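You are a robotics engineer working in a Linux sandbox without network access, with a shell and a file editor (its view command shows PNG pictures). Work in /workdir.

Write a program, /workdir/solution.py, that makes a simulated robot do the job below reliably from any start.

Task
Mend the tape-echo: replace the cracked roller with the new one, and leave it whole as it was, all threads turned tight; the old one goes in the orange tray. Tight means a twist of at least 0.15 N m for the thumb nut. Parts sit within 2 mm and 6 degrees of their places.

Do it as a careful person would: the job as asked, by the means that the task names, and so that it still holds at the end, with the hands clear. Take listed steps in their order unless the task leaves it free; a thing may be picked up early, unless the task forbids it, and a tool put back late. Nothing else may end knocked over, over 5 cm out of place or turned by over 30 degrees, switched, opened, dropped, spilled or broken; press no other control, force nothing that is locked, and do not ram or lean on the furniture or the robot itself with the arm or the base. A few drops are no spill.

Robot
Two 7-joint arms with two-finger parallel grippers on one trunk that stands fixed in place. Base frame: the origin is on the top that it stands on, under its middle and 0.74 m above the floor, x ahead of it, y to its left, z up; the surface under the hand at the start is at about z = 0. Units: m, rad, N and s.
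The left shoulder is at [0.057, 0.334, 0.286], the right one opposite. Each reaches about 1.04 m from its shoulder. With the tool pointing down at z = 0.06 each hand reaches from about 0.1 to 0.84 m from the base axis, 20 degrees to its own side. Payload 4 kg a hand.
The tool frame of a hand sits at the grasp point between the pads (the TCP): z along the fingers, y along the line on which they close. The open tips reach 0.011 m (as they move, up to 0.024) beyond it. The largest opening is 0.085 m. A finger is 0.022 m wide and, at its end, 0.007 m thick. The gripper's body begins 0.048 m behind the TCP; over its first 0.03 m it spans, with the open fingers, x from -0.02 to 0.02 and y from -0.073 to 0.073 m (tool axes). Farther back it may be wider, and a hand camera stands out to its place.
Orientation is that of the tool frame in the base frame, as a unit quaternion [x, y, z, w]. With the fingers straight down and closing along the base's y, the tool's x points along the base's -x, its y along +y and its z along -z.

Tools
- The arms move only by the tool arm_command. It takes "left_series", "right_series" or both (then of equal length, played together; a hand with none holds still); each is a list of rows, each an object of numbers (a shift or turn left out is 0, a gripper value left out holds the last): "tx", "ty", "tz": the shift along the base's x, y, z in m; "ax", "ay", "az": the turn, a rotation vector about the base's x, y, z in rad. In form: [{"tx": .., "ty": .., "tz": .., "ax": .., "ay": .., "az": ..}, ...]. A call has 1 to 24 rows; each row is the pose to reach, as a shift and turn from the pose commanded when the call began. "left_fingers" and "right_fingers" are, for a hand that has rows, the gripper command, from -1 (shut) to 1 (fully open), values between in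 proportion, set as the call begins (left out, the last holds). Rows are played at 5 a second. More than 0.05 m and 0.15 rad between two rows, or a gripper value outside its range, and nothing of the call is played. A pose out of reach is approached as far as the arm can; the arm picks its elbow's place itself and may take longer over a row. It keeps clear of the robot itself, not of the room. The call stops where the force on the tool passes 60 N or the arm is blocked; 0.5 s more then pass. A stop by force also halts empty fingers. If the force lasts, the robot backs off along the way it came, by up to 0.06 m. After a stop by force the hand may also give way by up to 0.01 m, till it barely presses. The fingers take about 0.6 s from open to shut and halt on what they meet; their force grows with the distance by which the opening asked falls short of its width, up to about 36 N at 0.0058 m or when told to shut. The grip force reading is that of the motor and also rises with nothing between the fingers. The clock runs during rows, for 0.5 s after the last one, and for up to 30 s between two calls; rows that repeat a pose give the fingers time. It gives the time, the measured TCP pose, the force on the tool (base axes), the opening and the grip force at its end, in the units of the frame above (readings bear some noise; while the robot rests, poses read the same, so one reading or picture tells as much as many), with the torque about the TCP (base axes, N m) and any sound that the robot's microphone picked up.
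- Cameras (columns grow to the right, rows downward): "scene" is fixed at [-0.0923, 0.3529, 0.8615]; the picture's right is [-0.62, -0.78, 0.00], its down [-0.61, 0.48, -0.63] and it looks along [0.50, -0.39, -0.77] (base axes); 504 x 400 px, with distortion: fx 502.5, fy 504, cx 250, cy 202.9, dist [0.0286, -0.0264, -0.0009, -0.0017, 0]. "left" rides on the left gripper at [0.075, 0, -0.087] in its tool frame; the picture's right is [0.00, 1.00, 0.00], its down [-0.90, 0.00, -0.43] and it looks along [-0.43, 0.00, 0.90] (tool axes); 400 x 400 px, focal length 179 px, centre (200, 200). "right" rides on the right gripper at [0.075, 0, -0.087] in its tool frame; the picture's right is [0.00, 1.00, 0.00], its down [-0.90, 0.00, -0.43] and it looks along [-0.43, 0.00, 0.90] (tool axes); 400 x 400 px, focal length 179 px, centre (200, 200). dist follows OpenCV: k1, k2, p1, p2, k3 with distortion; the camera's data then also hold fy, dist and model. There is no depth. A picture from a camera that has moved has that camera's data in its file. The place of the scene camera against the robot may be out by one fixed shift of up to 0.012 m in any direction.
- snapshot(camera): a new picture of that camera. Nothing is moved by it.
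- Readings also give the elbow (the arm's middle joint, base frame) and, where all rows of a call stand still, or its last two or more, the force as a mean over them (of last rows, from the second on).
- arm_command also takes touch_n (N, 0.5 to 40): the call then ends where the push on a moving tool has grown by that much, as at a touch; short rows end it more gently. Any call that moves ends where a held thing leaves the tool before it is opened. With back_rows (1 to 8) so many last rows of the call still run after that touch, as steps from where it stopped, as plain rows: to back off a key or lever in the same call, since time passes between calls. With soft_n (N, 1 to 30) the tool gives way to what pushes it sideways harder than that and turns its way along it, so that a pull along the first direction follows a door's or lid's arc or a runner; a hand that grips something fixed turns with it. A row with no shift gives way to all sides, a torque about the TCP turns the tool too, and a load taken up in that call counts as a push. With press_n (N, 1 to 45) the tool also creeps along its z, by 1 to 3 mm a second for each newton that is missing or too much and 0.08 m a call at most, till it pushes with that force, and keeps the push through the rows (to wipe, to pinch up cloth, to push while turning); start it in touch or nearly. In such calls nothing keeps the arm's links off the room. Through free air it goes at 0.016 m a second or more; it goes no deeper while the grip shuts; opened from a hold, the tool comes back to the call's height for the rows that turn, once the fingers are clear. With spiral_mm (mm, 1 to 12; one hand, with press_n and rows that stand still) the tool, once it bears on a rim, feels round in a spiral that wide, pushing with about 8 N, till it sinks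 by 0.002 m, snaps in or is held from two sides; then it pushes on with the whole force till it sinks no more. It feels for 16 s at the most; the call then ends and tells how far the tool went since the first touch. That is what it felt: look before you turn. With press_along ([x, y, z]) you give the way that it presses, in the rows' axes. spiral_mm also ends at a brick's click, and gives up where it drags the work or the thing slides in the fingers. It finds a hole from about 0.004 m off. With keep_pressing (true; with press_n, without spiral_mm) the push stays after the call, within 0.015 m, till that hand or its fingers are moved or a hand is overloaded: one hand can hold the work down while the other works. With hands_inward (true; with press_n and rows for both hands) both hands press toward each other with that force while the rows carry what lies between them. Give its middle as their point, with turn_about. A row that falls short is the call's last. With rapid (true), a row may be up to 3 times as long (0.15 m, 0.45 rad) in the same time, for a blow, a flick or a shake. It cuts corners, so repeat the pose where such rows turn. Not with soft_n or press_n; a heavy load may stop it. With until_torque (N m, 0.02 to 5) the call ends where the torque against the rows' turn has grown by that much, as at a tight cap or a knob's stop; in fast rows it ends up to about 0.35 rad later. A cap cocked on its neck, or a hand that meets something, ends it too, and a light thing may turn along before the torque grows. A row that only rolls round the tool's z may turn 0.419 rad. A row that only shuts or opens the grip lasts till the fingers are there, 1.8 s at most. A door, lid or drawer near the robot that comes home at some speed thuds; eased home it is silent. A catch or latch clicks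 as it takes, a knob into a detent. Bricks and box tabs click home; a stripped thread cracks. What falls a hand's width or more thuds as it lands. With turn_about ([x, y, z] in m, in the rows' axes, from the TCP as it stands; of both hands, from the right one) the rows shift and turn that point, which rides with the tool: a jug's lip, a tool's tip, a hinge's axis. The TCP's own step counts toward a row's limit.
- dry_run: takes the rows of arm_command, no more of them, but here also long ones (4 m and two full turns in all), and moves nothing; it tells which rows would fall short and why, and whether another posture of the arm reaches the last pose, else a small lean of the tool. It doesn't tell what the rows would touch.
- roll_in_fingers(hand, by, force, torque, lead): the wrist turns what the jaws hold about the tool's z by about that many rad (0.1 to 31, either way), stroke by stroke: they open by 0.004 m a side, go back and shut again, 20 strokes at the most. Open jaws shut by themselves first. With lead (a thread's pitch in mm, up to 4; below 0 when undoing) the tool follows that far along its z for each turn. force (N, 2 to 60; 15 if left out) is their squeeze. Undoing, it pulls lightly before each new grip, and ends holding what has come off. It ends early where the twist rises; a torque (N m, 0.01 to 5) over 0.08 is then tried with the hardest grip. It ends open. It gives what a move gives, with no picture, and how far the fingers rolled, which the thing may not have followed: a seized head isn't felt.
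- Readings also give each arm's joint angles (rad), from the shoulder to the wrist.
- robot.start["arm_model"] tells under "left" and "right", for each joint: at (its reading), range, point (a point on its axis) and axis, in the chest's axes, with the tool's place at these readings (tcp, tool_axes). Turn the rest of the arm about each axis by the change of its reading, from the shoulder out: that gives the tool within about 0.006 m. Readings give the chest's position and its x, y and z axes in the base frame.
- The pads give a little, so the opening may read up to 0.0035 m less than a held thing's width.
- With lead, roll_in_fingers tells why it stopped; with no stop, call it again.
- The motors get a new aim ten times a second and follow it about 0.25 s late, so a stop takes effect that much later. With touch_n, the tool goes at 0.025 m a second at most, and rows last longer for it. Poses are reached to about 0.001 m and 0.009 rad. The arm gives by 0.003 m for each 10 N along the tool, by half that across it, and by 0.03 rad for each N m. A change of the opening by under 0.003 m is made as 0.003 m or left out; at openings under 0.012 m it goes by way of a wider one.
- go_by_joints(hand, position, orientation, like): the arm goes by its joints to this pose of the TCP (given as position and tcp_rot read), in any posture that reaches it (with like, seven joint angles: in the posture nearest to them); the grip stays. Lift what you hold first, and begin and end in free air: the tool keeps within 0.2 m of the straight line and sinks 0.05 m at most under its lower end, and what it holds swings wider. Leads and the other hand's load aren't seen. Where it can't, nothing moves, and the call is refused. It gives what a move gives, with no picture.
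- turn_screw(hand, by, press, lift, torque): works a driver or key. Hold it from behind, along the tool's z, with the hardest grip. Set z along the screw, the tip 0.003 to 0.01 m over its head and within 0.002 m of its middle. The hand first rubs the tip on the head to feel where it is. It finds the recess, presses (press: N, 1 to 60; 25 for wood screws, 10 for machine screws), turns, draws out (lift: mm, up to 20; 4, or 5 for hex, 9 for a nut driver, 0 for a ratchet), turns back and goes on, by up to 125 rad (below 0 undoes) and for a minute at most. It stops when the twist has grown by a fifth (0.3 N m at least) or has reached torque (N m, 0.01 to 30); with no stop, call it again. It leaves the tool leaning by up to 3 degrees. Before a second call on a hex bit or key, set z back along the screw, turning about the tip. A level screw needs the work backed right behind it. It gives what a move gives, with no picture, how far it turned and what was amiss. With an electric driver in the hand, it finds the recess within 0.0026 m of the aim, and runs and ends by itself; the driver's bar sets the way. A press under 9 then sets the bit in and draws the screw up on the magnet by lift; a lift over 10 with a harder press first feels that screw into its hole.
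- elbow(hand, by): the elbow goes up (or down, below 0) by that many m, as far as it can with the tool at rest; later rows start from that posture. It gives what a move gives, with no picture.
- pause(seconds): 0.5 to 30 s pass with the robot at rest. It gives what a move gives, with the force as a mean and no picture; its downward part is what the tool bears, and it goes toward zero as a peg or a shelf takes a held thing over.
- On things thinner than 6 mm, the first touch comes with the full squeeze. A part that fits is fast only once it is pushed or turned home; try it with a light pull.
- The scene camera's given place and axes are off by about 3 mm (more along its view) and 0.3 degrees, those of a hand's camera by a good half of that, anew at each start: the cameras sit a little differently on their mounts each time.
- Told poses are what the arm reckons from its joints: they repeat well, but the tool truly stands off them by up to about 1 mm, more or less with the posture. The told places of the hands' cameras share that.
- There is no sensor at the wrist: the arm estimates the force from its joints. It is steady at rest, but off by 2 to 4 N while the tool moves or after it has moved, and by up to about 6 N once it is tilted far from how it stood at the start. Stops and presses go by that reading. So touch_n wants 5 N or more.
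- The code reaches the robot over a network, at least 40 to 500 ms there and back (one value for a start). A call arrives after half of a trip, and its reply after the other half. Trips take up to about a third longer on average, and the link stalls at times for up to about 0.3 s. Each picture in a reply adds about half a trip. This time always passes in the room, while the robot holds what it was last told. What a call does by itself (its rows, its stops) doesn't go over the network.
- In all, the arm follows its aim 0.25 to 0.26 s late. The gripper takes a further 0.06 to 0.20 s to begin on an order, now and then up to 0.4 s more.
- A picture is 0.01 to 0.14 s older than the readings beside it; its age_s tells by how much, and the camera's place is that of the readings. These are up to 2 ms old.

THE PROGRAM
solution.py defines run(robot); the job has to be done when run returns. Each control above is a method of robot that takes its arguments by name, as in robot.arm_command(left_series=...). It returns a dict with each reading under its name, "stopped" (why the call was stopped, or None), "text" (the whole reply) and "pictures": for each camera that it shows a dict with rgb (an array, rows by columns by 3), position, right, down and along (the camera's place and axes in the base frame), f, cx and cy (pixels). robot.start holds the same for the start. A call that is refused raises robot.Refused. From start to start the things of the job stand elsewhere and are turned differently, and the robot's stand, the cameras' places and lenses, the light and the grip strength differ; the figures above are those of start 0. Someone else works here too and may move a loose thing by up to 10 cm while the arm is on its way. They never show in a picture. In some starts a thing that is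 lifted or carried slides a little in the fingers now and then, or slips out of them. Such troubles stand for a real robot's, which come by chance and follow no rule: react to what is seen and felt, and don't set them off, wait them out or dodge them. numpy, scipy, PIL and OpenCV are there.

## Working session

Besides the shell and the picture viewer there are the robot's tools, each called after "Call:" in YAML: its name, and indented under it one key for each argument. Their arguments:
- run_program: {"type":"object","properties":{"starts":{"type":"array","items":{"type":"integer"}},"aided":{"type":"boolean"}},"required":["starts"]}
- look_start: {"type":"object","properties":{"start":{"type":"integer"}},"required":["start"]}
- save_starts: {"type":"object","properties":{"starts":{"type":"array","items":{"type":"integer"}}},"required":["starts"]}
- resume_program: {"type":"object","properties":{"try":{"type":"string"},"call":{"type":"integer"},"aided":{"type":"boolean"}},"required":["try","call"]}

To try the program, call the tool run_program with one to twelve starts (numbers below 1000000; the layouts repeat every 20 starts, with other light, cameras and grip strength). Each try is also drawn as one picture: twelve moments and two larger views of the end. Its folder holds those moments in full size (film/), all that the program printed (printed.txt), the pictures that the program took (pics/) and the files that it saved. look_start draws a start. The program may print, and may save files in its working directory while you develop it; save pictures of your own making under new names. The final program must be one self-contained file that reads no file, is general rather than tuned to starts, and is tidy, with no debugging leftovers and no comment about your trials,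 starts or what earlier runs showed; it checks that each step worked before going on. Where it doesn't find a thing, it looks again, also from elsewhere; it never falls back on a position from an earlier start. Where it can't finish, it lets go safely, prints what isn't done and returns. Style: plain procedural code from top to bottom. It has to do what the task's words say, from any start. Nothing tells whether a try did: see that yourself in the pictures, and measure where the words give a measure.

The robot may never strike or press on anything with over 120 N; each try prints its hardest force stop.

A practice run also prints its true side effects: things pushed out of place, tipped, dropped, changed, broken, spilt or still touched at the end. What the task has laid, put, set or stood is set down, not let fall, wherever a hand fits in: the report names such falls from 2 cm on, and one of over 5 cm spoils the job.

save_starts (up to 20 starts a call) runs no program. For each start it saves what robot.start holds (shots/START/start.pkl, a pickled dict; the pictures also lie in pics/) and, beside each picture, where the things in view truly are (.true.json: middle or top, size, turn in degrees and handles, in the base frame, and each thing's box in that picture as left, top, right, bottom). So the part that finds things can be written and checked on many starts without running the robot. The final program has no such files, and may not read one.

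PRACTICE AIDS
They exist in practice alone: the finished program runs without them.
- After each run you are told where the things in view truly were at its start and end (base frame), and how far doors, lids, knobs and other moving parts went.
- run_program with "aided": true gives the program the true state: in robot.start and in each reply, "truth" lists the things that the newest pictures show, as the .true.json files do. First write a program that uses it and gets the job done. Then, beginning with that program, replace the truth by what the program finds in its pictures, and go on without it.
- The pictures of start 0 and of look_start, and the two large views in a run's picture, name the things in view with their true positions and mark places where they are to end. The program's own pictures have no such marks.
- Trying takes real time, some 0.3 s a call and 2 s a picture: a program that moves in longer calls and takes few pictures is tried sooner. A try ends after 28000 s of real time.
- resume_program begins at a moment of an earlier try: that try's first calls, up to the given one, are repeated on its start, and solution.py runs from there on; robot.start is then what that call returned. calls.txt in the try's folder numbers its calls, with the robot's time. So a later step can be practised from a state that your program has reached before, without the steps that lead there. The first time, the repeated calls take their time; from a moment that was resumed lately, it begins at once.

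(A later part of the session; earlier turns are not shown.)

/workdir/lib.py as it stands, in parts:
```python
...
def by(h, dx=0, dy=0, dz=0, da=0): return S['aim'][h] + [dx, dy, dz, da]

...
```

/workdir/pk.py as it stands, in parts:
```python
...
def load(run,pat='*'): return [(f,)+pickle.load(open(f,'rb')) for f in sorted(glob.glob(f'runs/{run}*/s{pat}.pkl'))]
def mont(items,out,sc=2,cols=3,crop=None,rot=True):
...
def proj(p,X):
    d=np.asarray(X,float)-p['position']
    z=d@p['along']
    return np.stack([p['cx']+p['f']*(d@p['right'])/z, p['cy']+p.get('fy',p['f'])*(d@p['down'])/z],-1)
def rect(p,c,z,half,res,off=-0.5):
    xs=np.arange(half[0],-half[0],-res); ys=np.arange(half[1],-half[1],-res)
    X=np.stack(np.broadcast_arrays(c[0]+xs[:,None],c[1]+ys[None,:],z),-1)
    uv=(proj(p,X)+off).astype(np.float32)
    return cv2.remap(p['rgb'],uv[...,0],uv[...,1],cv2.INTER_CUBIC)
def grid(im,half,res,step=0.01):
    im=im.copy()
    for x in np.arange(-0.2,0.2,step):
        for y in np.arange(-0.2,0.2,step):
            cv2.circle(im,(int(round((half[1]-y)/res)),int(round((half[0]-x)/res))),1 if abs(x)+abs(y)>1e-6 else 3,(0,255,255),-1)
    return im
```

View /workdir/v/a.png

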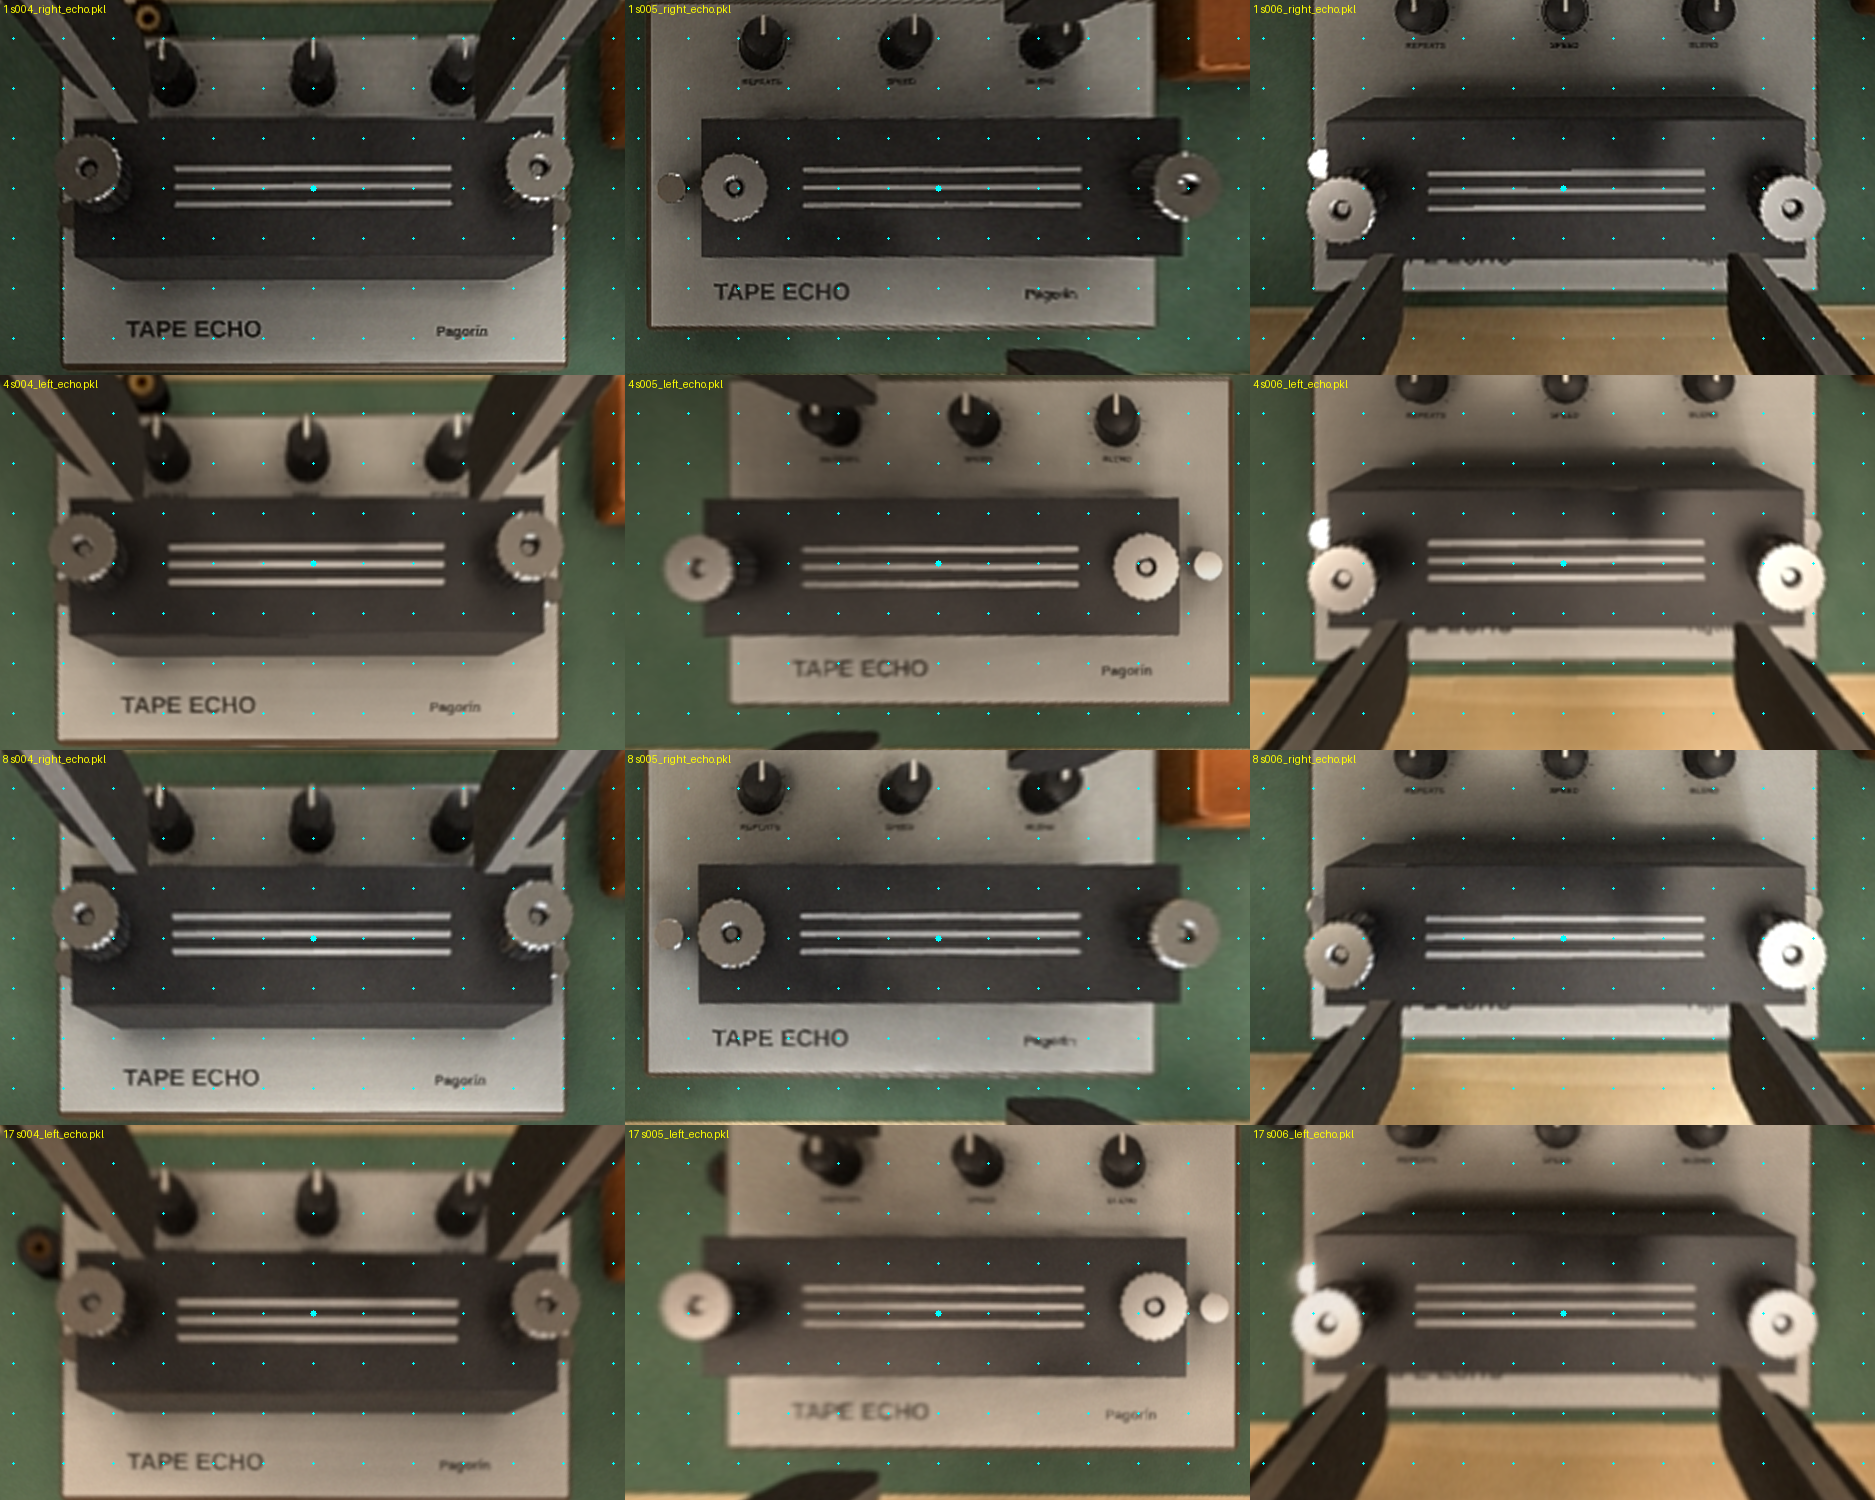

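```bash
cd /workdir; cat > vis0.py <<'EOF'
import numpy as np, cv2
from scipy.optimize import least_squares
from scipy.special import erf

def turned(angle):
    c, s = np.cos(angle), np.sin(angle)
    return np.array([[c, -s], [s, c]])

def plane(centre, half, res):
    steps = np.arange(-round(half / res), round(half / res) + 1) * res
    return np.stack(np.meshgrid(centre[0] + steps, centre[1] + steps, indexing='ij'), -1)

def colours_at(pic, xy, z):
    ray = np.dstack([xy, np.full(xy.shape[:2], z)]) - pic['position']
    depth = np.maximum(ray @ pic['along'], 1e-3)
    u = pic['cx'] - 0.5 + pic['f'] * (ray @ pic['right']) / depth
    v = pic['cy'] - 0.5 + pic['f'] * (ray @ pic['down']) / depth
    return cv2.remap(pic['rgb'].astype(np.float32), u.astype(np.float32), v.astype(np.float32), cv2.INTER_LINEAR, borderMode=cv2.BORDER_REPLICATE)

def stripes(xy, angle, scale, blur):
    across, along = np.moveaxis(xy @ turned(angle) / scale, -1, 0)
    ends = 1 + erf((0.055 - np.abs(along)) / blur)
    return ends * sum(np.exp(-((across - k) / blur) ** 2) for k in (-0.007, 0, 0.007))

def find_cover(pic, near, z, half):
    xy = plane(near, half + 0.07, 0.001)
    grey = colours_at(pic, xy, z).mean(2)
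    local = plane((0, 0), 0.07, 0.001)
    best = (-1,)
    for angle in np.radians(np.arange(-90, 90, 3)):
        inside = (np.abs(local @ turned(angle)) < (0.022, 0.066)).all(2).astype(np.float32)
        fit = cv2.matchTemplate(grey, stripes(local, angle, 1, 0.002).astype(np.float32), cv2.TM_CCOEFF_NORMED, mask=inside)
        fit = np.nan_to_num(fit, nan=0, posinf=0, neginf=0)
        i, j = np.unravel_index(fit.argmax(), fit.shape)
        best = max(best, (fit[i, j], *xy[i + 70, j + 70], angle))
    _, x, y, angle = best
    xy = plane((0, 0), 0.063, 0.0005)
    xy = xy[np.abs(xy[:, 0, 0]) < 0.015] @ turned(angle).T + (x, y)
    grey = colours_at(pic, xy, z).mean(2)
    grey = (grey - grey.mean()) / (grey.std() + 1e-6)
    def misfit(q):
        model = stripes(xy - q[:2], *q[2:])
        return ((model - model.mean()) / (model.std() + 1e-6) - grey).ravel()
    fit = least_squares(misfit, [x, y, angle, 1, 0.0018], x_scale=[0.001, 0.001, 0.01, 0.01, 0.001], max_nfev=30)
    return fit.x, 1 - np.mean(fit.fun ** 2) / 2, best[0]
EOF
cat > t1.py <<'EOF'
from pk import *; from vis0 import *; import time
for k in (1,2,3,4,6,7,8,11,12,14,16,17):
    L=[(f,)+pickle.load(open(f,'rb')) for f in sorted(glob.glob(f'runs/007_start{k}/s*.pkl'))]
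    c=np.array([t for t in L[3][2] if t['name']=='tape echo'][0]['centre'][:2])-[0.012,0]
    out=[]
    for l in L[:2]:
        t=time.time(); q,s,n=find_cover(l[1],(0.33,0.0),0.098,0.2)
        out.append(f"{np.round((q[:2]-c)*1000,1)} {np.degrees(q[2]):.1f} {q[3]:.3f} s={s:.2f} n={n:.2f} {time.time()-t:.1f}s")
    print(k,' | '.join(out))
    pics=[dict(l[1]) for l in L[3:6]]; yaws=[np.arctan2(p['down'][1],p['down'][0]) for p in pics]
    off=np.zeros(3)
    for it in range(3):
        Q=[]
        for p,a in zip(pics,yaws):
            p=dict(p); p['position']=p['position']+np.r_[turned(a)@off[:2],off[2]]
            Q.append(find_cover(p,c,0.098,0.015))
        q=np.array([x[0] for x in Q])
        A=np.vstack([np.hstack([np.eye(2),-turned(a)]) for a in yaws]); sol,res,*_=np.linalg.lstsq(A,q[:,:2].ravel(),rcond=None)
        off[:2]+=sol[2:]; off[2]+=(pics[0]['position'][2]-0.098)*(1/q[[0,2],3].mean()-1)
    print('    ',np.round((sol[:2]-c)*1000,2),'off',np.round(off*1000,1),'res',np.round(np.sqrt(res)*1000,2),'ang',np.round(np.degrees(q[:,2]),2),'sc',np.round(q[:,3],3),np.round([x[1] for x in Q],2))
EOF
python3 t1.py
```

```text
1 [-0.1  1.8] -0.0 1.004 s=0.98 n=0.93 2.0s | [-0.1 -0.6] 0.1 1.004 s=0.98 n=0.93 1.9s
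     [-0.3  -1.23] off [-0.8 -0.7  0.1] res [0.46] ang [0.23 0.13 0.19] sc [1.006 1.008 0.994] [0.97 0.98 0.93]
2 [0.4 0.1] 0.5 1.000 s=0.98 n=0.88 2.3s | [0.1 3.9] -0.1 1.053 s=0.94 n=0.88 2.4s
     [0.1  0.59] off [ 0.6 -0.7 -1.2] res [0.15] ang [0.39 0.18 0.44] sc [1.001 0.994 0.999] [0.98 0.97 0.94]
3 [ 1.9 -3. ] 0.2 0.988 s=0.98 n=0.97 2.1s | [-0.3  2. ] 0.0 1.014 s=0.98 n=0.84 2.0s
     [-0.06 -0.09] off [-1.   2.9  2.2] res [0.2] ang [ 0.05 -0.06  0.05] sc [1.002 0.997 0.998] [0.98 0.98 0.93]
4 [-0.7  2.2] 0.2 1.009 s=0.98 n=0.96 2.2s | [-0.7  3.3] 0.1 1.007 s=0.97 n=0.91 2.2s
     [ 0.37 -0.51] off [ 0.7 -2.3  0.5] res [0.44] ang [0.1  0.07 0.2 ] sc [0.998 0.999 1.002] [0.97 0.97 0.91]
6 [ 0.5 -1.5] 0.0 0.999 s=0.98 n=0.93 2.4s | [-0.2  3.5] -0.1 1.019 s=0.98 n=0.95 2.1s
     [-0.32 -0.61] off [-0.2  0.3 -2.3] res [0.6] ang [-0.    0.03 -0.02] sc [0.998 1.    1.002] [0.98 0.96 0.93]
7 [-0.5 -1.7] -0.1 1.002 s=0.99 n=0.95 2.2s | [0.  0.2] -0.0 1.019 s=0.98 n=0.96 2.1s
     [-0.15 -0.53] off [-0.1  0.5 -1.2] res [0.36] ang [ 0.08 -0.03  0.06] sc [1.003 1.    0.997] [0.98 0.95 0.93]
8 [-1.  -2.1] -0.1 1.011 s=0.97 n=0.92 2.3s | [0.8 0.7] 0.1 1.012 s=0.99 n=0.97 2.4s
     [ 0.83 -0.84] off [ 0.2 -1.  -1.3] res [0.38] ang [ 0.   -0.01  0.02] sc [0.998 1.003 1.001] [0.98 0.98 0.91]
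11 [-0.  2.] 0.1 0.990 s=0.98 n=0.97 2.5s | [-0.1 -0.2] 0.1 0.987 s=0.96 n=0.82 2.2s
     [-0.38 -0.05] off [-0.4 -0.2 -1.7] res [0.44] ang [0.11 0.07 0.21] sc [1. 1. 1.] [0.97 0.94 0.93]
12 [-2.   0.9] -0.2 1.006 s=0.96 n=0.89 2.3s | [0.5 4.5] -0.1 1.025 s=0.99 n=0.93 2.1s
     [-0.1  -0.11] off [ 1.  -0.7  0.4] res [0.29] ang [-0.17 -0.25 -0.12] sc [0.994 1.002 1.006] [0.97 0.95 0.91]
14 [-1.  -0.7] 0.1 1.015 s=0.96 n=0.91 2.6s | [-0.4 -0.6] 0.0 0.987 s=0.97 n=0.84 2.3s
     [-0.31 -0.51] off [-0.1  0.1  1.5] res [0.45] ang [-0.01  0.    0.01] sc [1.001 1.001 0.999] [0.97 0.95 0.91]
16 [-3.3  0.4] -0.3 1.010 s=0.96 n=0.91 2.2s | [ 1.  -0.2] -0.0 1.017 s=0.97 n=0.96 2.3s
     [-0.42 -0.8 ] off [-0.8 -0.3 -0.7] res [0.36] ang [-0.03 -0.04 -0.14] sc [0.999 0.998 1.001] [0.98 0.99 0.94]
17 [-4.1 -2. ] -0.2 1.002 s=0.99 n=0.96 2.1s | [2.2 5.2] -0.3 1.014 s=0.98 n=0.95 2.4s
     [ 0.1  -0.15] off [ 3.7  2.1 -1.8] res [0.68] ang [-0.21 -0.14 -0.12] sc [1.    1.002 1.   ] [0.99 0.96 0.92]
```

```bash
cd /workdir; cat > t2.py <<'EOF'
from pk import *; from vis0 import *
import glob
items=[]
def crop(l,t):
    c=t['centre']; z=t['foot_top_z'][1]
    uv=proj(l[1],[c[0],c[1],z])
    if not (20<uv[0]<380 and 20<uv[1]<215): return
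    im=colours_at(l[1],plane(c,0.025,0.00033),z).astype(np.uint8)
    items.append((l[0].split('/')[1][4:]+' '+l[0].split('/')[-1][:4],im))
import sys
for run,names in (('007',['new roller']),('008',['brass spacer','spindle cap','cracked roller']),('009',['brass spacer','new roller']),('006_start0',['thumb nut'])):
    L=[(f,)+pickle.load(open(f,'rb')) for f in sorted(glob.glob(f'runs/{run}*/s0*.pkl'))]
    for l in L:
        if run=='007' and 'roller' not in l[0]: continue
        if run=='006_start0' and not any(k in l[0] for k in('lying','inside')): continue
        if 'cover' in l[0] and run=='009': continue
        for t in l[2]:
            if t['name'] in names and np.linalg.norm(np.array(t['centre'][:2])-l[3][l[0].split('_')[-2]+'_position'][:2])<(0.02 if run in('008','009') else 0.3): crop(l,t)
mont(items,'v/a.png',sc=1,cols=12,rot=True); print(len(items))
for k in (7,17):
    for l in [(f,)+pickle.load(open(f,'rb')) for f in sorted(glob.glob(f'runs/007_start{k}/s*.pkl'))][-2:]:
        print(k,[t['centre'] for t in l[2] if t['name']=='new roller'])
EOF
python3 t2.py; grep -h "truly, at the end" -r runs/007_start7 runs/007_start17 | cut -c1-200
```

```text
54
7 [[0.442, 0.121, 0.015]]
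7 [[0.438, 0.058, 0.015]]
17 [[0.394, 0.237, 0.015]]
17 [[0.435, 0.286, 0.015]]
```

View /workdir/v/a.png

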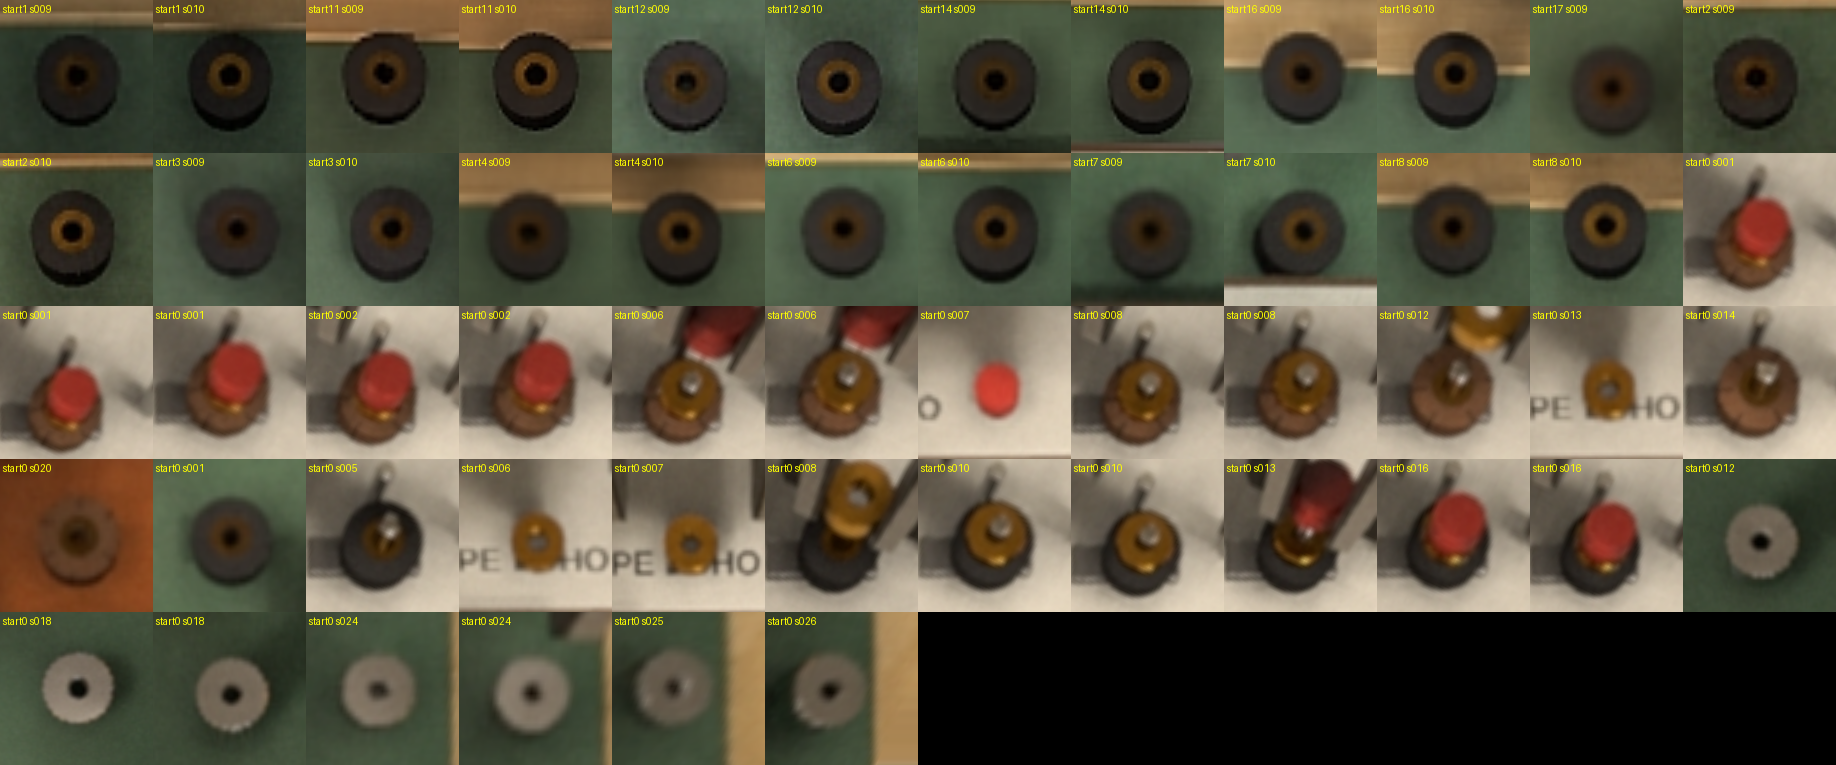

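```bash
cd /workdir; cat > vis1.py <<'EOF'
from vis0 import *
# radius, height, height of the visible wall, radii of the rings on top
PARTS = {
    'nut': dict(radius=0.012, height=0.014, wall=0.005, rings=(0.003,)),
    'cap': dict(radius=0.008, height=0.010, wall=0.010, rings=()),
    'spacer': dict(radius=0.0093, height=0.006, wall=0.006, rings=(0.0033,)),
    'old roller': dict(radius=0.014, height=0.012, wall=0.012, rings=(0.007,)),
    'new roller': dict(radius=0.014, height=0.012, wall=0.012, rings=(0.007,)),
}
def shifted(image, by):
    move = np.array([[1, 0, -by[1]], [0, 1, -by[0]]], float)
    return cv2.warpAffine(image, move, image.shape[1::-1], borderMode=cv2.BORDER_REPLICATE)

def edge_field(shades, res):
    shades = cv2.GaussianBlur(shades, (0, 0), 0.0005 / res)
    gx, gy = np.gradient(shades, res * 1000, axis=(0, 1))
    xx, yy, xy = (gx * gx).mean(2), (gy * gy).mean(2), (gx * gy).mean(2)
    strength = np.sqrt(xx + yy) + 1e-6
    return np.dstack([xx - yy, 2 * xy]) / (strength * (strength + E0))[..., None]
E0 = 0.1
def ring_mean(image, inner, outer, res):
    r = np.linalg.norm(plane((0, 0), outer, res), axis=2)
    ring = ((r >= inner) & (r <= outer)).astype(np.float32)
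    return cv2.filter2D(image, -1, ring / ring.sum())

def part_maps(pic, kind, near, floor, half, res):
    part = PARTS[kind]
    top = floor + part['height']
    xy = plane(near, half + part['radius'] + 0.003, res)
    shades = np.log(colours_at(pic, xy, top) + 8)
    upper = edge_field(shades, res)
    lower = edge_field(np.log(colours_at(pic, xy, top - part['wall']) + 8), res)
    to_camera = pic['position'][:2] - xy
    rim = ring = 0
    for a in np.arange(32) * np.pi / 16:
        n, twice = np.array([np.cos(a), np.sin(a)]), np.float32([np.cos(2 * a), np.sin(2 * a)])
        out = n * part['radius'] / res
        rim += np.where(to_camera @ n > 0, shifted(lower @ twice, out), shifted(upper @ twice, out)) / 32
        for r in part['rings']:
            ring += shifted(upper @ twice, n * r / res) / 32
    r = part['radius']
    face = ring_mean(shades, r * 0.6, r * 0.85, res)
    hub = ring_mean(shades, r * 0.28, r * 0.45, res)
    hole = ring_mean(shades, 0, 0.002, res)
    return xy, rim, ring + 0 * rim, face, hub, hole
EOF
cat > t3.py <<'EOF'
from pk import *; from vis1 import *
import glob
K={'new roller':'new roller','brass spacer':'spacer','spindle cap':'cap','cracked roller':'old roller','thumb nut':'nut'}
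for run,names in (('007',['new roller']),('008',['brass spacer','spindle cap','cracked roller']),('009',['brass spacer','new roller','spindle cap']),('006_start0',['thumb nut'])):
    L=[(f,)+pickle.load(open(f,'rb')) for f in sorted(glob.glob(f'runs/{run}*/s0*.pkl'))]
    for l in L:
        if run=='007' and 'roller' not in l[0]: continue
        if run=='006_start0' and not any(k in l[0] for k in('lying','inside')): continue
        if run in('008','009') and any(k in l[0] for k in('cover','grip','pull','held','_in.')): continue
        for t in l[2]:
            if t['name'] in names and np.linalg.norm(np.array(t['centre'][:2])-l[3][l[0].split('_')[-2]+'_position'][:2])<(0.02 if run in('008','009') else 0.3):
                c=np.array(t['centre'][:2]); uv=proj(l[1],t['centre'])
                if not (20<uv[0]<380 and 20<uv[1]<215): continue
                kind=K[t['name']]
                xy,rim,ring,face,hub,hole=part_maps(l[1],kind,c,t['foot_top_z'][0],0.02,0.0005)
                sc=rim+0.5*ring
                i=np.unravel_index(sc.argmax(),sc.shape)
                sec=sc[np.linalg.norm(xy-xy[i],axis=2)>0.005].max()
                uv=lambda f:np.round([f.mean(),f[0]-f[1],f[1]-f[2]],2)
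                print(l[0].split('/')[1][4:],l[0].split('/')[-1][:4],kind,np.round((xy[i]-c)*1000,1),f'rim {rim[i]:.2f} ring {ring[i]:.2f} 2nd {sec:.2f}',uv(face[i]),uv(hub[i]),uv(hole[i]))
EOF
python3 t3.py
```

```text
start1 s009 new roller [0. 0.] rim 0.71 ring 0.47 2nd 0.41 [3.51 0.08 0.08] [3.51 0.31 0.57] [2.3  0.22 0.19]
start1 s010 new roller [0.5 0. ] rim 0.76 ring 0.68 2nd 0.44 [3.38 0.07 0.08] [3.79 0.32 0.75] [2.31 0.13 0.11]
start11 s009 new roller [ 1. -1.] rim 0.74 ring 0.50 2nd 0.33 [3.71 0.18 0.14] [3.81 0.36 0.61] [2.38 0.32 0.12]
start11 s010 new roller [0.5 0. ] rim 0.80 ring 0.69 2nd 0.42 [3.68 0.16 0.14] [4.03 0.38 0.78] [2.49 0.21 0.09]
start12 s009 new roller [-2.  1.] rim 0.72 ring 0.51 2nd 0.28 [4.02 0.08 0.04] [3.92 0.3  0.56] [2.97 0.11 0.18]
start12 s010 new roller [-1.5  0.5] rim 0.75 ring 0.60 2nd 0.34 [3.93 0.08 0.03] [4.06 0.33 0.69] [2.73 0.1  0.02]
start14 s009 new roller [-1.5 -0.5] rim 0.74 ring 0.49 2nd 0.36 [3.8  0.09 0.11] [3.72 0.31 0.59] [2.32 0.25 0.08]
start14 s010 new roller [-1.  -0.5] rim 0.74 ring 0.60 2nd 0.41 [3.81 0.09 0.11] [3.95 0.32 0.76] [2.63 0.12 0.11]
start16 s009 new roller [ 1.  -0.5] rim 0.72 ring 0.47 2nd 0.31 [3.96 0.09 0.09] [3.87 0.3  0.45] [2.73 0.36 0.27]
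start16 s010 new roller [ 1.  -0.5] rim 0.77 ring 0.60 2nd 0.40 [3.82 0.09 0.07] [3.98 0.33 0.69] [2.57 0.25 0.14]
start17 s009 new roller [-3.5 -2. ] rim 0.55 ring 0.41 2nd 0.30 [3.91 0.13 0.15] [3.8  0.36 0.51] [2.85 0.53 0.57]
start2 s009 new roller [-0.5  1.5] rim 0.71 ring 0.45 2nd 0.32 [3.73 0.13 0.16] [3.76 0.37 0.63] [2.48 0.38 0.16]
start2 s010 new roller [-0.5  1.5] rim 0.75 ring 0.64 2nd 0.39 [3.7  0.13 0.15] [4.06 0.37 0.8 ] [2.24 0.14 0.15]
start3 s009 new roller [ 0.5 -2.5] rim 0.58 ring 0.50 2nd 0.25 [3.87 0.1  0.05] [3.7  0.33 0.42] [2.49 0.45 0.19]
start3 s010 new roller [ 0.5 -3. ] rim 0.65 ring 0.55 2nd 0.37 [3.89 0.1  0.05] [3.82 0.36 0.68] [2.53 0.25 0.19]
start4 s009 new roller [-1.   2.5] rim 0.64 ring 0.44 2nd 0.33 [3.75 0.13 0.15] [3.68 0.34 0.55] [2.71 0.34 0.51]
start4 s010 new roller [-1.   2.5] rim 0.70 ring 0.58 2nd 0.34 [3.71 0.13 0.14] [3.9  0.36 0.74] [2.49 0.29 0.31]
start6 s009 new roller [ 0.5 -0.5] rim 0.68 ring 0.44 2nd 0.34 [4.   0.07 0.1 ] [3.89 0.3  0.51] [2.49 0.46 0.28]
start6 s010 new roller [ 0.5 -0.5] rim 0.75 ring 0.58 2nd 0.44 [3.82 0.08 0.1 ] [3.93 0.34 0.72] [2.55 0.27 0.26]
start7 s009 new roller [-0.5 -1. ] rim 0.59 ring 0.40 2nd 0.30 [3.89 0.05 0.11] [3.78 0.28 0.49] [2.76 0.36 0.63]
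start7 s010 new roller [-0.5 -1.5] rim 0.63 ring 0.52 2nd 0.36 [3.96 0.05 0.1 ] [3.99 0.3  0.67] [2.75 0.21 0.38]
start8 s009 new roller [1. 0.] rim 0.67 ring 0.43 2nd 0.30 [3.86 0.09 0.11] [3.85 0.29 0.5 ] [2.51 0.52 0.28]
start8 s010 new roller [1.5 0.5] rim 0.74 ring 0.62 2nd 0.39 [3.85 0.08 0.1 ] [4.12 0.31 0.74] [2.52 0.36 0.17]
start0 s001 spacer [-1.  -0.5] rim 0.46 ring 0.06 2nd 0.34 [4.28 0.96 0.28] [4.32 1.04 0.24] [4.28 1.05 0.25]
start0 s001 cap [-5.   0.5] rim 0.44 ring 0.00 2nd 0.28 [4.31 0.97 0.24] [4.28 1.05 0.25] [4.28 1.05 0.26]
start0 s001 old roller [-0.5 -0.5] rim 0.53 ring 0.16 2nd 0.32 [4.21 0.61 0.37] [4.27 0.99 0.31] [4.37 1.04 0.24]
start0 s002 spacer [-0.5 -1.5] rim 0.47 ring 0.15 2nd 0.34 [4.29 0.92 0.24] [4.29 1.02 0.23] [4.26 1.02 0.24]
start0 s002 cap [-5.   0.5] rim 0.51 ring 0.00 2nd 0.31 [4.3  0.95 0.23] [4.26 1.02 0.24] [4.26 1.02 0.24]
start0 s002 old roller [-0.5 -0.5] rim 0.54 ring 0.18 2nd 0.34 [4.16 0.59 0.38] [4.28 0.94 0.28] [4.34 1.01 0.24]
start0 s007 cap [-0.5 -1. ] rim 0.56 ring 0.00 2nd 0.20 [4.59 0.91 0.21] [4.54 1.08 0.23] [4.55 1.07 0.24]
start0 s008 spacer [-1.  -0.5] rim 0.45 ring 0.57 2nd 0.37 [3.97 0.4  1.04] [4.17 0.29 0.54] [4.73 0.12 0.17]
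start0 s008 old roller [-1.  0.] rim 0.48 ring 0.26 2nd 0.40 [4.06 0.38 0.59] [4.06 0.36 0.98] [3.82 0.36 0.76]
start0 s013 spacer [-2.5 -0.5] rim 0.55 ring 0.49 2nd 0.33 [4.15 0.42 1.02] [4.17 0.36 0.7 ] [4.42 0.18 0.21]
start0 s014 old roller [-0.5  0. ] rim 0.49 ring 0.49 2nd 0.30 [4.25 0.35 0.35] [4.06 0.33 0.65] [4.   0.34 0.6 ]
start0 s020 old roller [ 0.  -0.5] rim 0.40 ring 0.61 2nd 0.23 [4.23 0.39 0.39] [3.77 0.42 0.74] [3.31 0.49 0.72]
start0 s001 new roller [-0.5 -0.5] rim 0.53 ring 0.42 2nd 0.32 [4.03 0.08 0.12] [3.94 0.32 0.5 ] [2.87 0.42 0.56]
start0 s002 new roller [-1.  -0.5] rim 0.56 ring 0.64 2nd 0.47 [3.62 0.1  0.16] [3.96 0.36 0.83] [2.48 0.39 0.27]
start0 s005 new roller [-1.5 -0.5] rim 0.59 ring 0.41 2nd 0.41 [3.76 0.1  0.13] [3.94 0.3  0.63] [4.09 0.29 0.58]
start0 s006 spacer [-2.5 -1. ] rim 0.53 ring 0.42 2nd 0.41 [4.18 0.41 1.  ] [4.24 0.35 0.69] [4.4  0.17 0.22]
start0 s007 spacer [-2.5 -0.5] rim 0.50 ring 0.47 2nd 0.41 [4.19 0.41 1.1 ] [4.13 0.38 0.86] [4.09 0.22 0.35]
start0 s010 new roller [-2.  0.] rim 0.57 ring 0.24 2nd 0.46 [3.97 0.26 0.49] [4.23 0.34 0.9 ] [3.75 0.42 1.11]
start0 s010 spacer [-1. -1.] rim 0.57 ring 0.53 2nd 0.46 [4.09 0.39 0.99] [4.2 0.3 0.6] [4.68 0.14 0.19]
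start0 s011 cap [-1.  -0.5] rim 0.56 ring 0.00 2nd 0.22 [4.55 0.94 0.21] [4.5  1.09 0.25] [4.53 1.07 0.25]
start0 s012 cap [-1.  -0.5] rim 0.54 ring 0.00 2nd 0.26 [4.4  0.9  0.21] [4.37 1.04 0.24] [4.34 1.04 0.25]
start0 s016 new roller [0.5 0.5] rim 0.60 ring 0.22 2nd 0.41 [3.98 0.54 0.33] [4.26 0.97 0.25] [4.34 1.02 0.21]
start0 s016 spacer [ 0. -2.] rim 0.44 ring 0.10 2nd 0.41 [4.24 0.91 0.23] [4.26 1.02 0.22] [4.24 1.03 0.24]
start0 s016 cap [-4.5  1.5] rim 0.50 ring 0.00 2nd 0.31 [4.27 0.96 0.23] [4.26 1.03 0.22] [4.25 1.02 0.23]
start0 s012 nut [-1.5 -0.5] rim 0.56 ring 0.73 2nd 0.24 [4.64 0.1  0.16] [4.59 0.1  0.15] [2.89 0.1  0.31]
start0 s018 nut [ 0.  -0.5] rim 0.74 ring 0.86 2nd 0.32 [4.85 0.09 0.12] [4.78 0.09 0.12] [ 2.82 -0.05  0.32]
start0 s018 nut [-1.5 -1. ] rim 0.61 ring 0.78 2nd 0.25 [4.69 0.1  0.15] [4.6  0.1  0.15] [3.11 0.05 0.36]
start0 s024 nut [-0.5  1. ] rim 0.54 ring 0.67 2nd 0.19 [4.75 0.1  0.15] [4.69 0.1  0.14] [3.95 0.11 0.2 ]
start0 s024 nut [-1.   0.5] rim 0.60 ring 0.66 2nd 0.23 [4.82 0.08 0.14] [4.72 0.1  0.13] [3.85 0.17 0.27]
start0 s025 nut [1.5 6. ] rim 0.36 ring 0.53 2nd 0.62 [4.65 0.09 0.15] [4.65 0.09 0.14] [3.98 0.12 0.22]
start0 s025 nut [0.  5.5] rim 0.27 ring 0.61 2nd 0.50 [4.57 0.09 0.16] [4.56 0.1  0.15] [3.92 0.14 0.22]
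start0 s026 nut [0.  3.5] rim 0.32 ring 0.67 2nd 0.30 [4.55 0.1  0.18] [4.47 0.11 0.17] [3.37 0.17 0.38]
start0 s028 nut [0.5 1. ] rim 0.49 ring 0.26 2nd 0.59 [4.63 0.07 0.19] [4.51 0.1  0.18] [4.96 0.07 0.1 ]
```

```bash
cd /workdir; cat > t4.py <<'EOF'
from pk import *; from vis1 import *
items=[]
def add(run,s,c,z,r,wall):
    l=load(run,s+'*')[0]
    res=0.0001
    im=np.ascontiguousarray(colours_at(l[1],plane(c,0.02,res),z).astype(np.uint8))
    cv2.circle(im,(200,200),int(r/res),(0,255,255),1)
    C=l[1]['position']; k=(C[2]-z)/(C[2]-z+wall); cc=C[:2]+(np.array(c)-C[:2])*k
    cv2.circle(im,(int(200+(cc[1]-c[1])/res),int(200+(cc[0]-c[0])/res)),int(r*k/res),(255,255,0),1)
    items.append((run+s,im))
sp=(0.2553,-0.0255)
add('008','002',sp,0.092,0.008,0.01); add('008','003',sp,0.092,0.008,0.01); add('009','012',(0.2135,0.025),0.069,0.008,0.01); add('008','009',(0.2135,0.025),0.069,0.008,0.01)
add('008','009',sp,0.082,0.009,0.006); add('009','007',(0.214,0.070),0.065,0.009,0.006); add('010','001',(0.2615,0.1005),0.139,0.012,0.007); add('010','012',(0.262,0.1015),0.112,0.012,0.007)
mont(items,'v/a.png',sc=1,cols=4)
EOF
python3 t4.py
```

```text
(no output)
```

View /workdir/v/a.png

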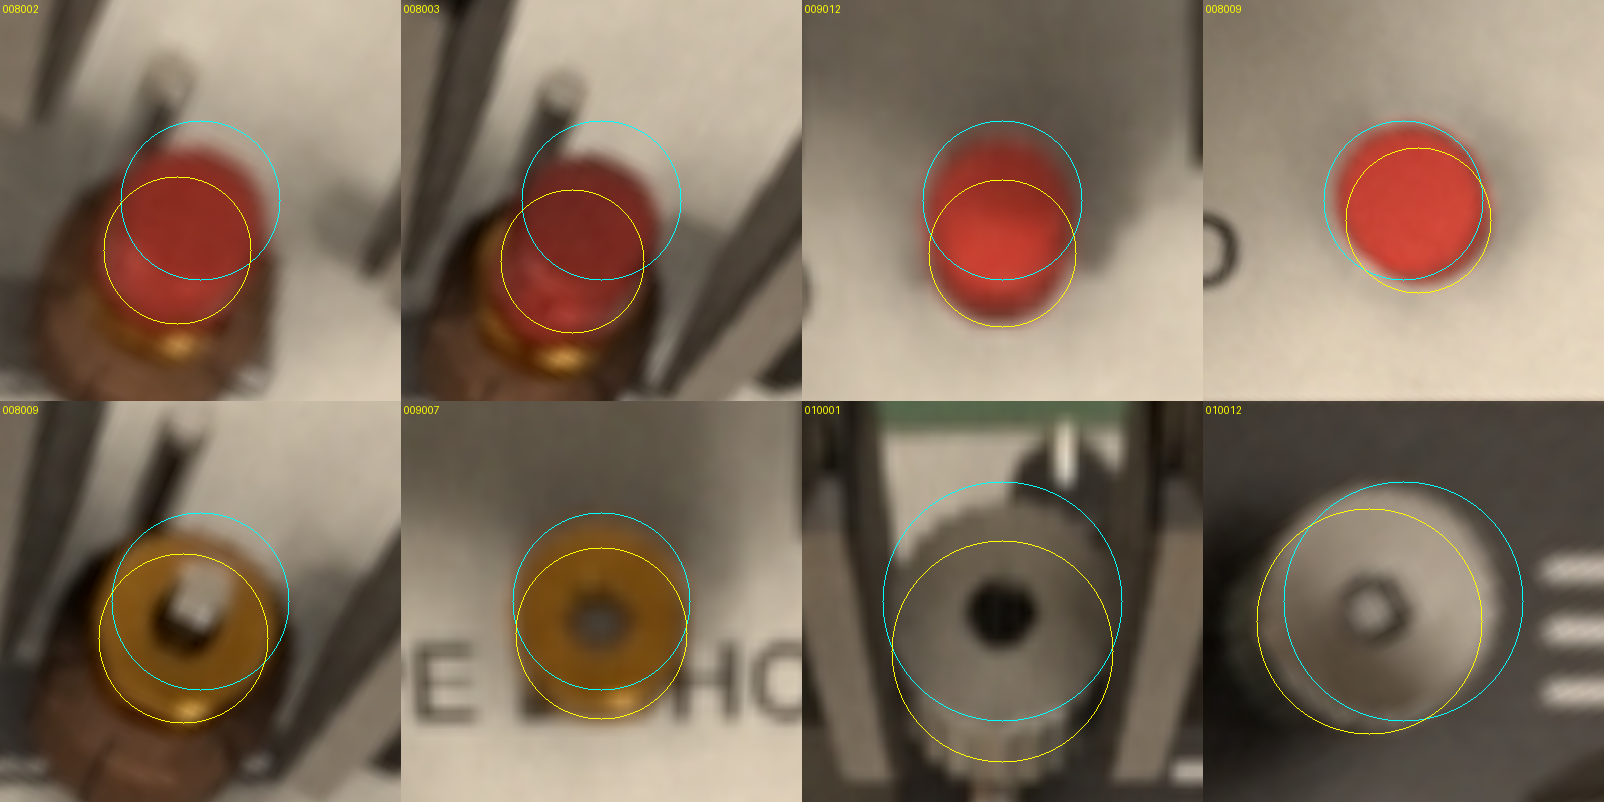

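```bash
cd /workdir; python3 -c "
import json,numpy as np,pickle
for k in range(20):
    T=json.load(open(f'shots/{k}/pics/000_scene.true.json'))['things']
    d={t['name']:t for t in T}
    e=np.array(d['tape echo']['centre'])
    if 'leaflet' in d: print(k,np.round(np.array(d['leaflet']['centre'])-e,3)[:2],d['leaflet']['yaw'],d['leaflet']['size'], end=' | ')
from pk import *
L=[(f,)+pickle.load(open(f,'rb')) for f in sorted(glob.glob('runs/007_start2/s*.pkl'))]
M=[(f,)+pickle.load(open(f,'rb')) for f in sorted(glob.glob('runs/007_start8/s*.pkl'))]
it=[]
for l in (L[0],L[2],M[1],M[2]):
    it.append((l[0],grid(rect(l[1],(0.2,0.0),0.0,(0.25,0.35),0.001),(0.25,0.35),0.001,0.05)))
mont(it,'v/a.png',sc=1,cols=2,rot=False)
"; ls runs/009_start0/film
```

```text
0 [ 0.279 -0.068] -88.0 [0.42, 0.193, 0.265] | 1 [ 0.287 -0.01 ] -92.0 [0.42, 0.193, 0.265] | 2 [0.272 0.012] -90.0 [0.42, 0.193, 0.265] | 3 [ 0.285 -0.026] -88.0 [0.42, 0.193, 0.265] | 4 [ 0.272 -0.03 ] -89.0 [0.42, 0.193, 0.265] | 5 [ 0.279 -0.01 ] -89.0 [0.42, 0.193, 0.265] | 6 [ 0.278 -0.039] -87.0 [0.42, 0.193, 0.265] | 7 [ 0.281 -0.041] -88.0 [0.42, 0.193, 0.265] | 8 [ 0.278 -0.024] -88.0 [0.42, 0.193, 0.265] | 9 [0.27  0.035] -90.0 [0.42, 0.193, 0.265] | 10 [ 0.29  -0.034] -91.0 [0.42, 0.193, 0.265] | 11 [0.29  0.042] -90.0 [0.42, 0.193, 0.265] | 12 [0.282 0.002] -92.0 [0.42, 0.193, 0.265] | 13 [ 0.282 -0.023] -89.0 [0.42, 0.193, 0.265] | 14 [0.286 0.054] -91.0 [0.42, 0.193, 0.265] | 15 [0.28 0.  ] -90.0 [0.42, 0.193, 0.265] | 16 [ 0.284 -0.014] -89.0 [0.42, 0.193, 0.265] | 17 [0.284 0.033] -90.0 [0.42, 0.193, 0.265] | 18 [ 0.285 -0.037] -90.0 [0.42, 0.193, 0.265] | 19 [0.284 0.026] -87.0 [0.42, 0.193, 0.265] | 00_216s.png
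01_228s.png
02_228s.png
03_240s.png
04_253s.png
05_268s.png
06_268s.png
07_283s.png
08_299s.png
09_315s.png
10_315s.png
11_328s.png
```

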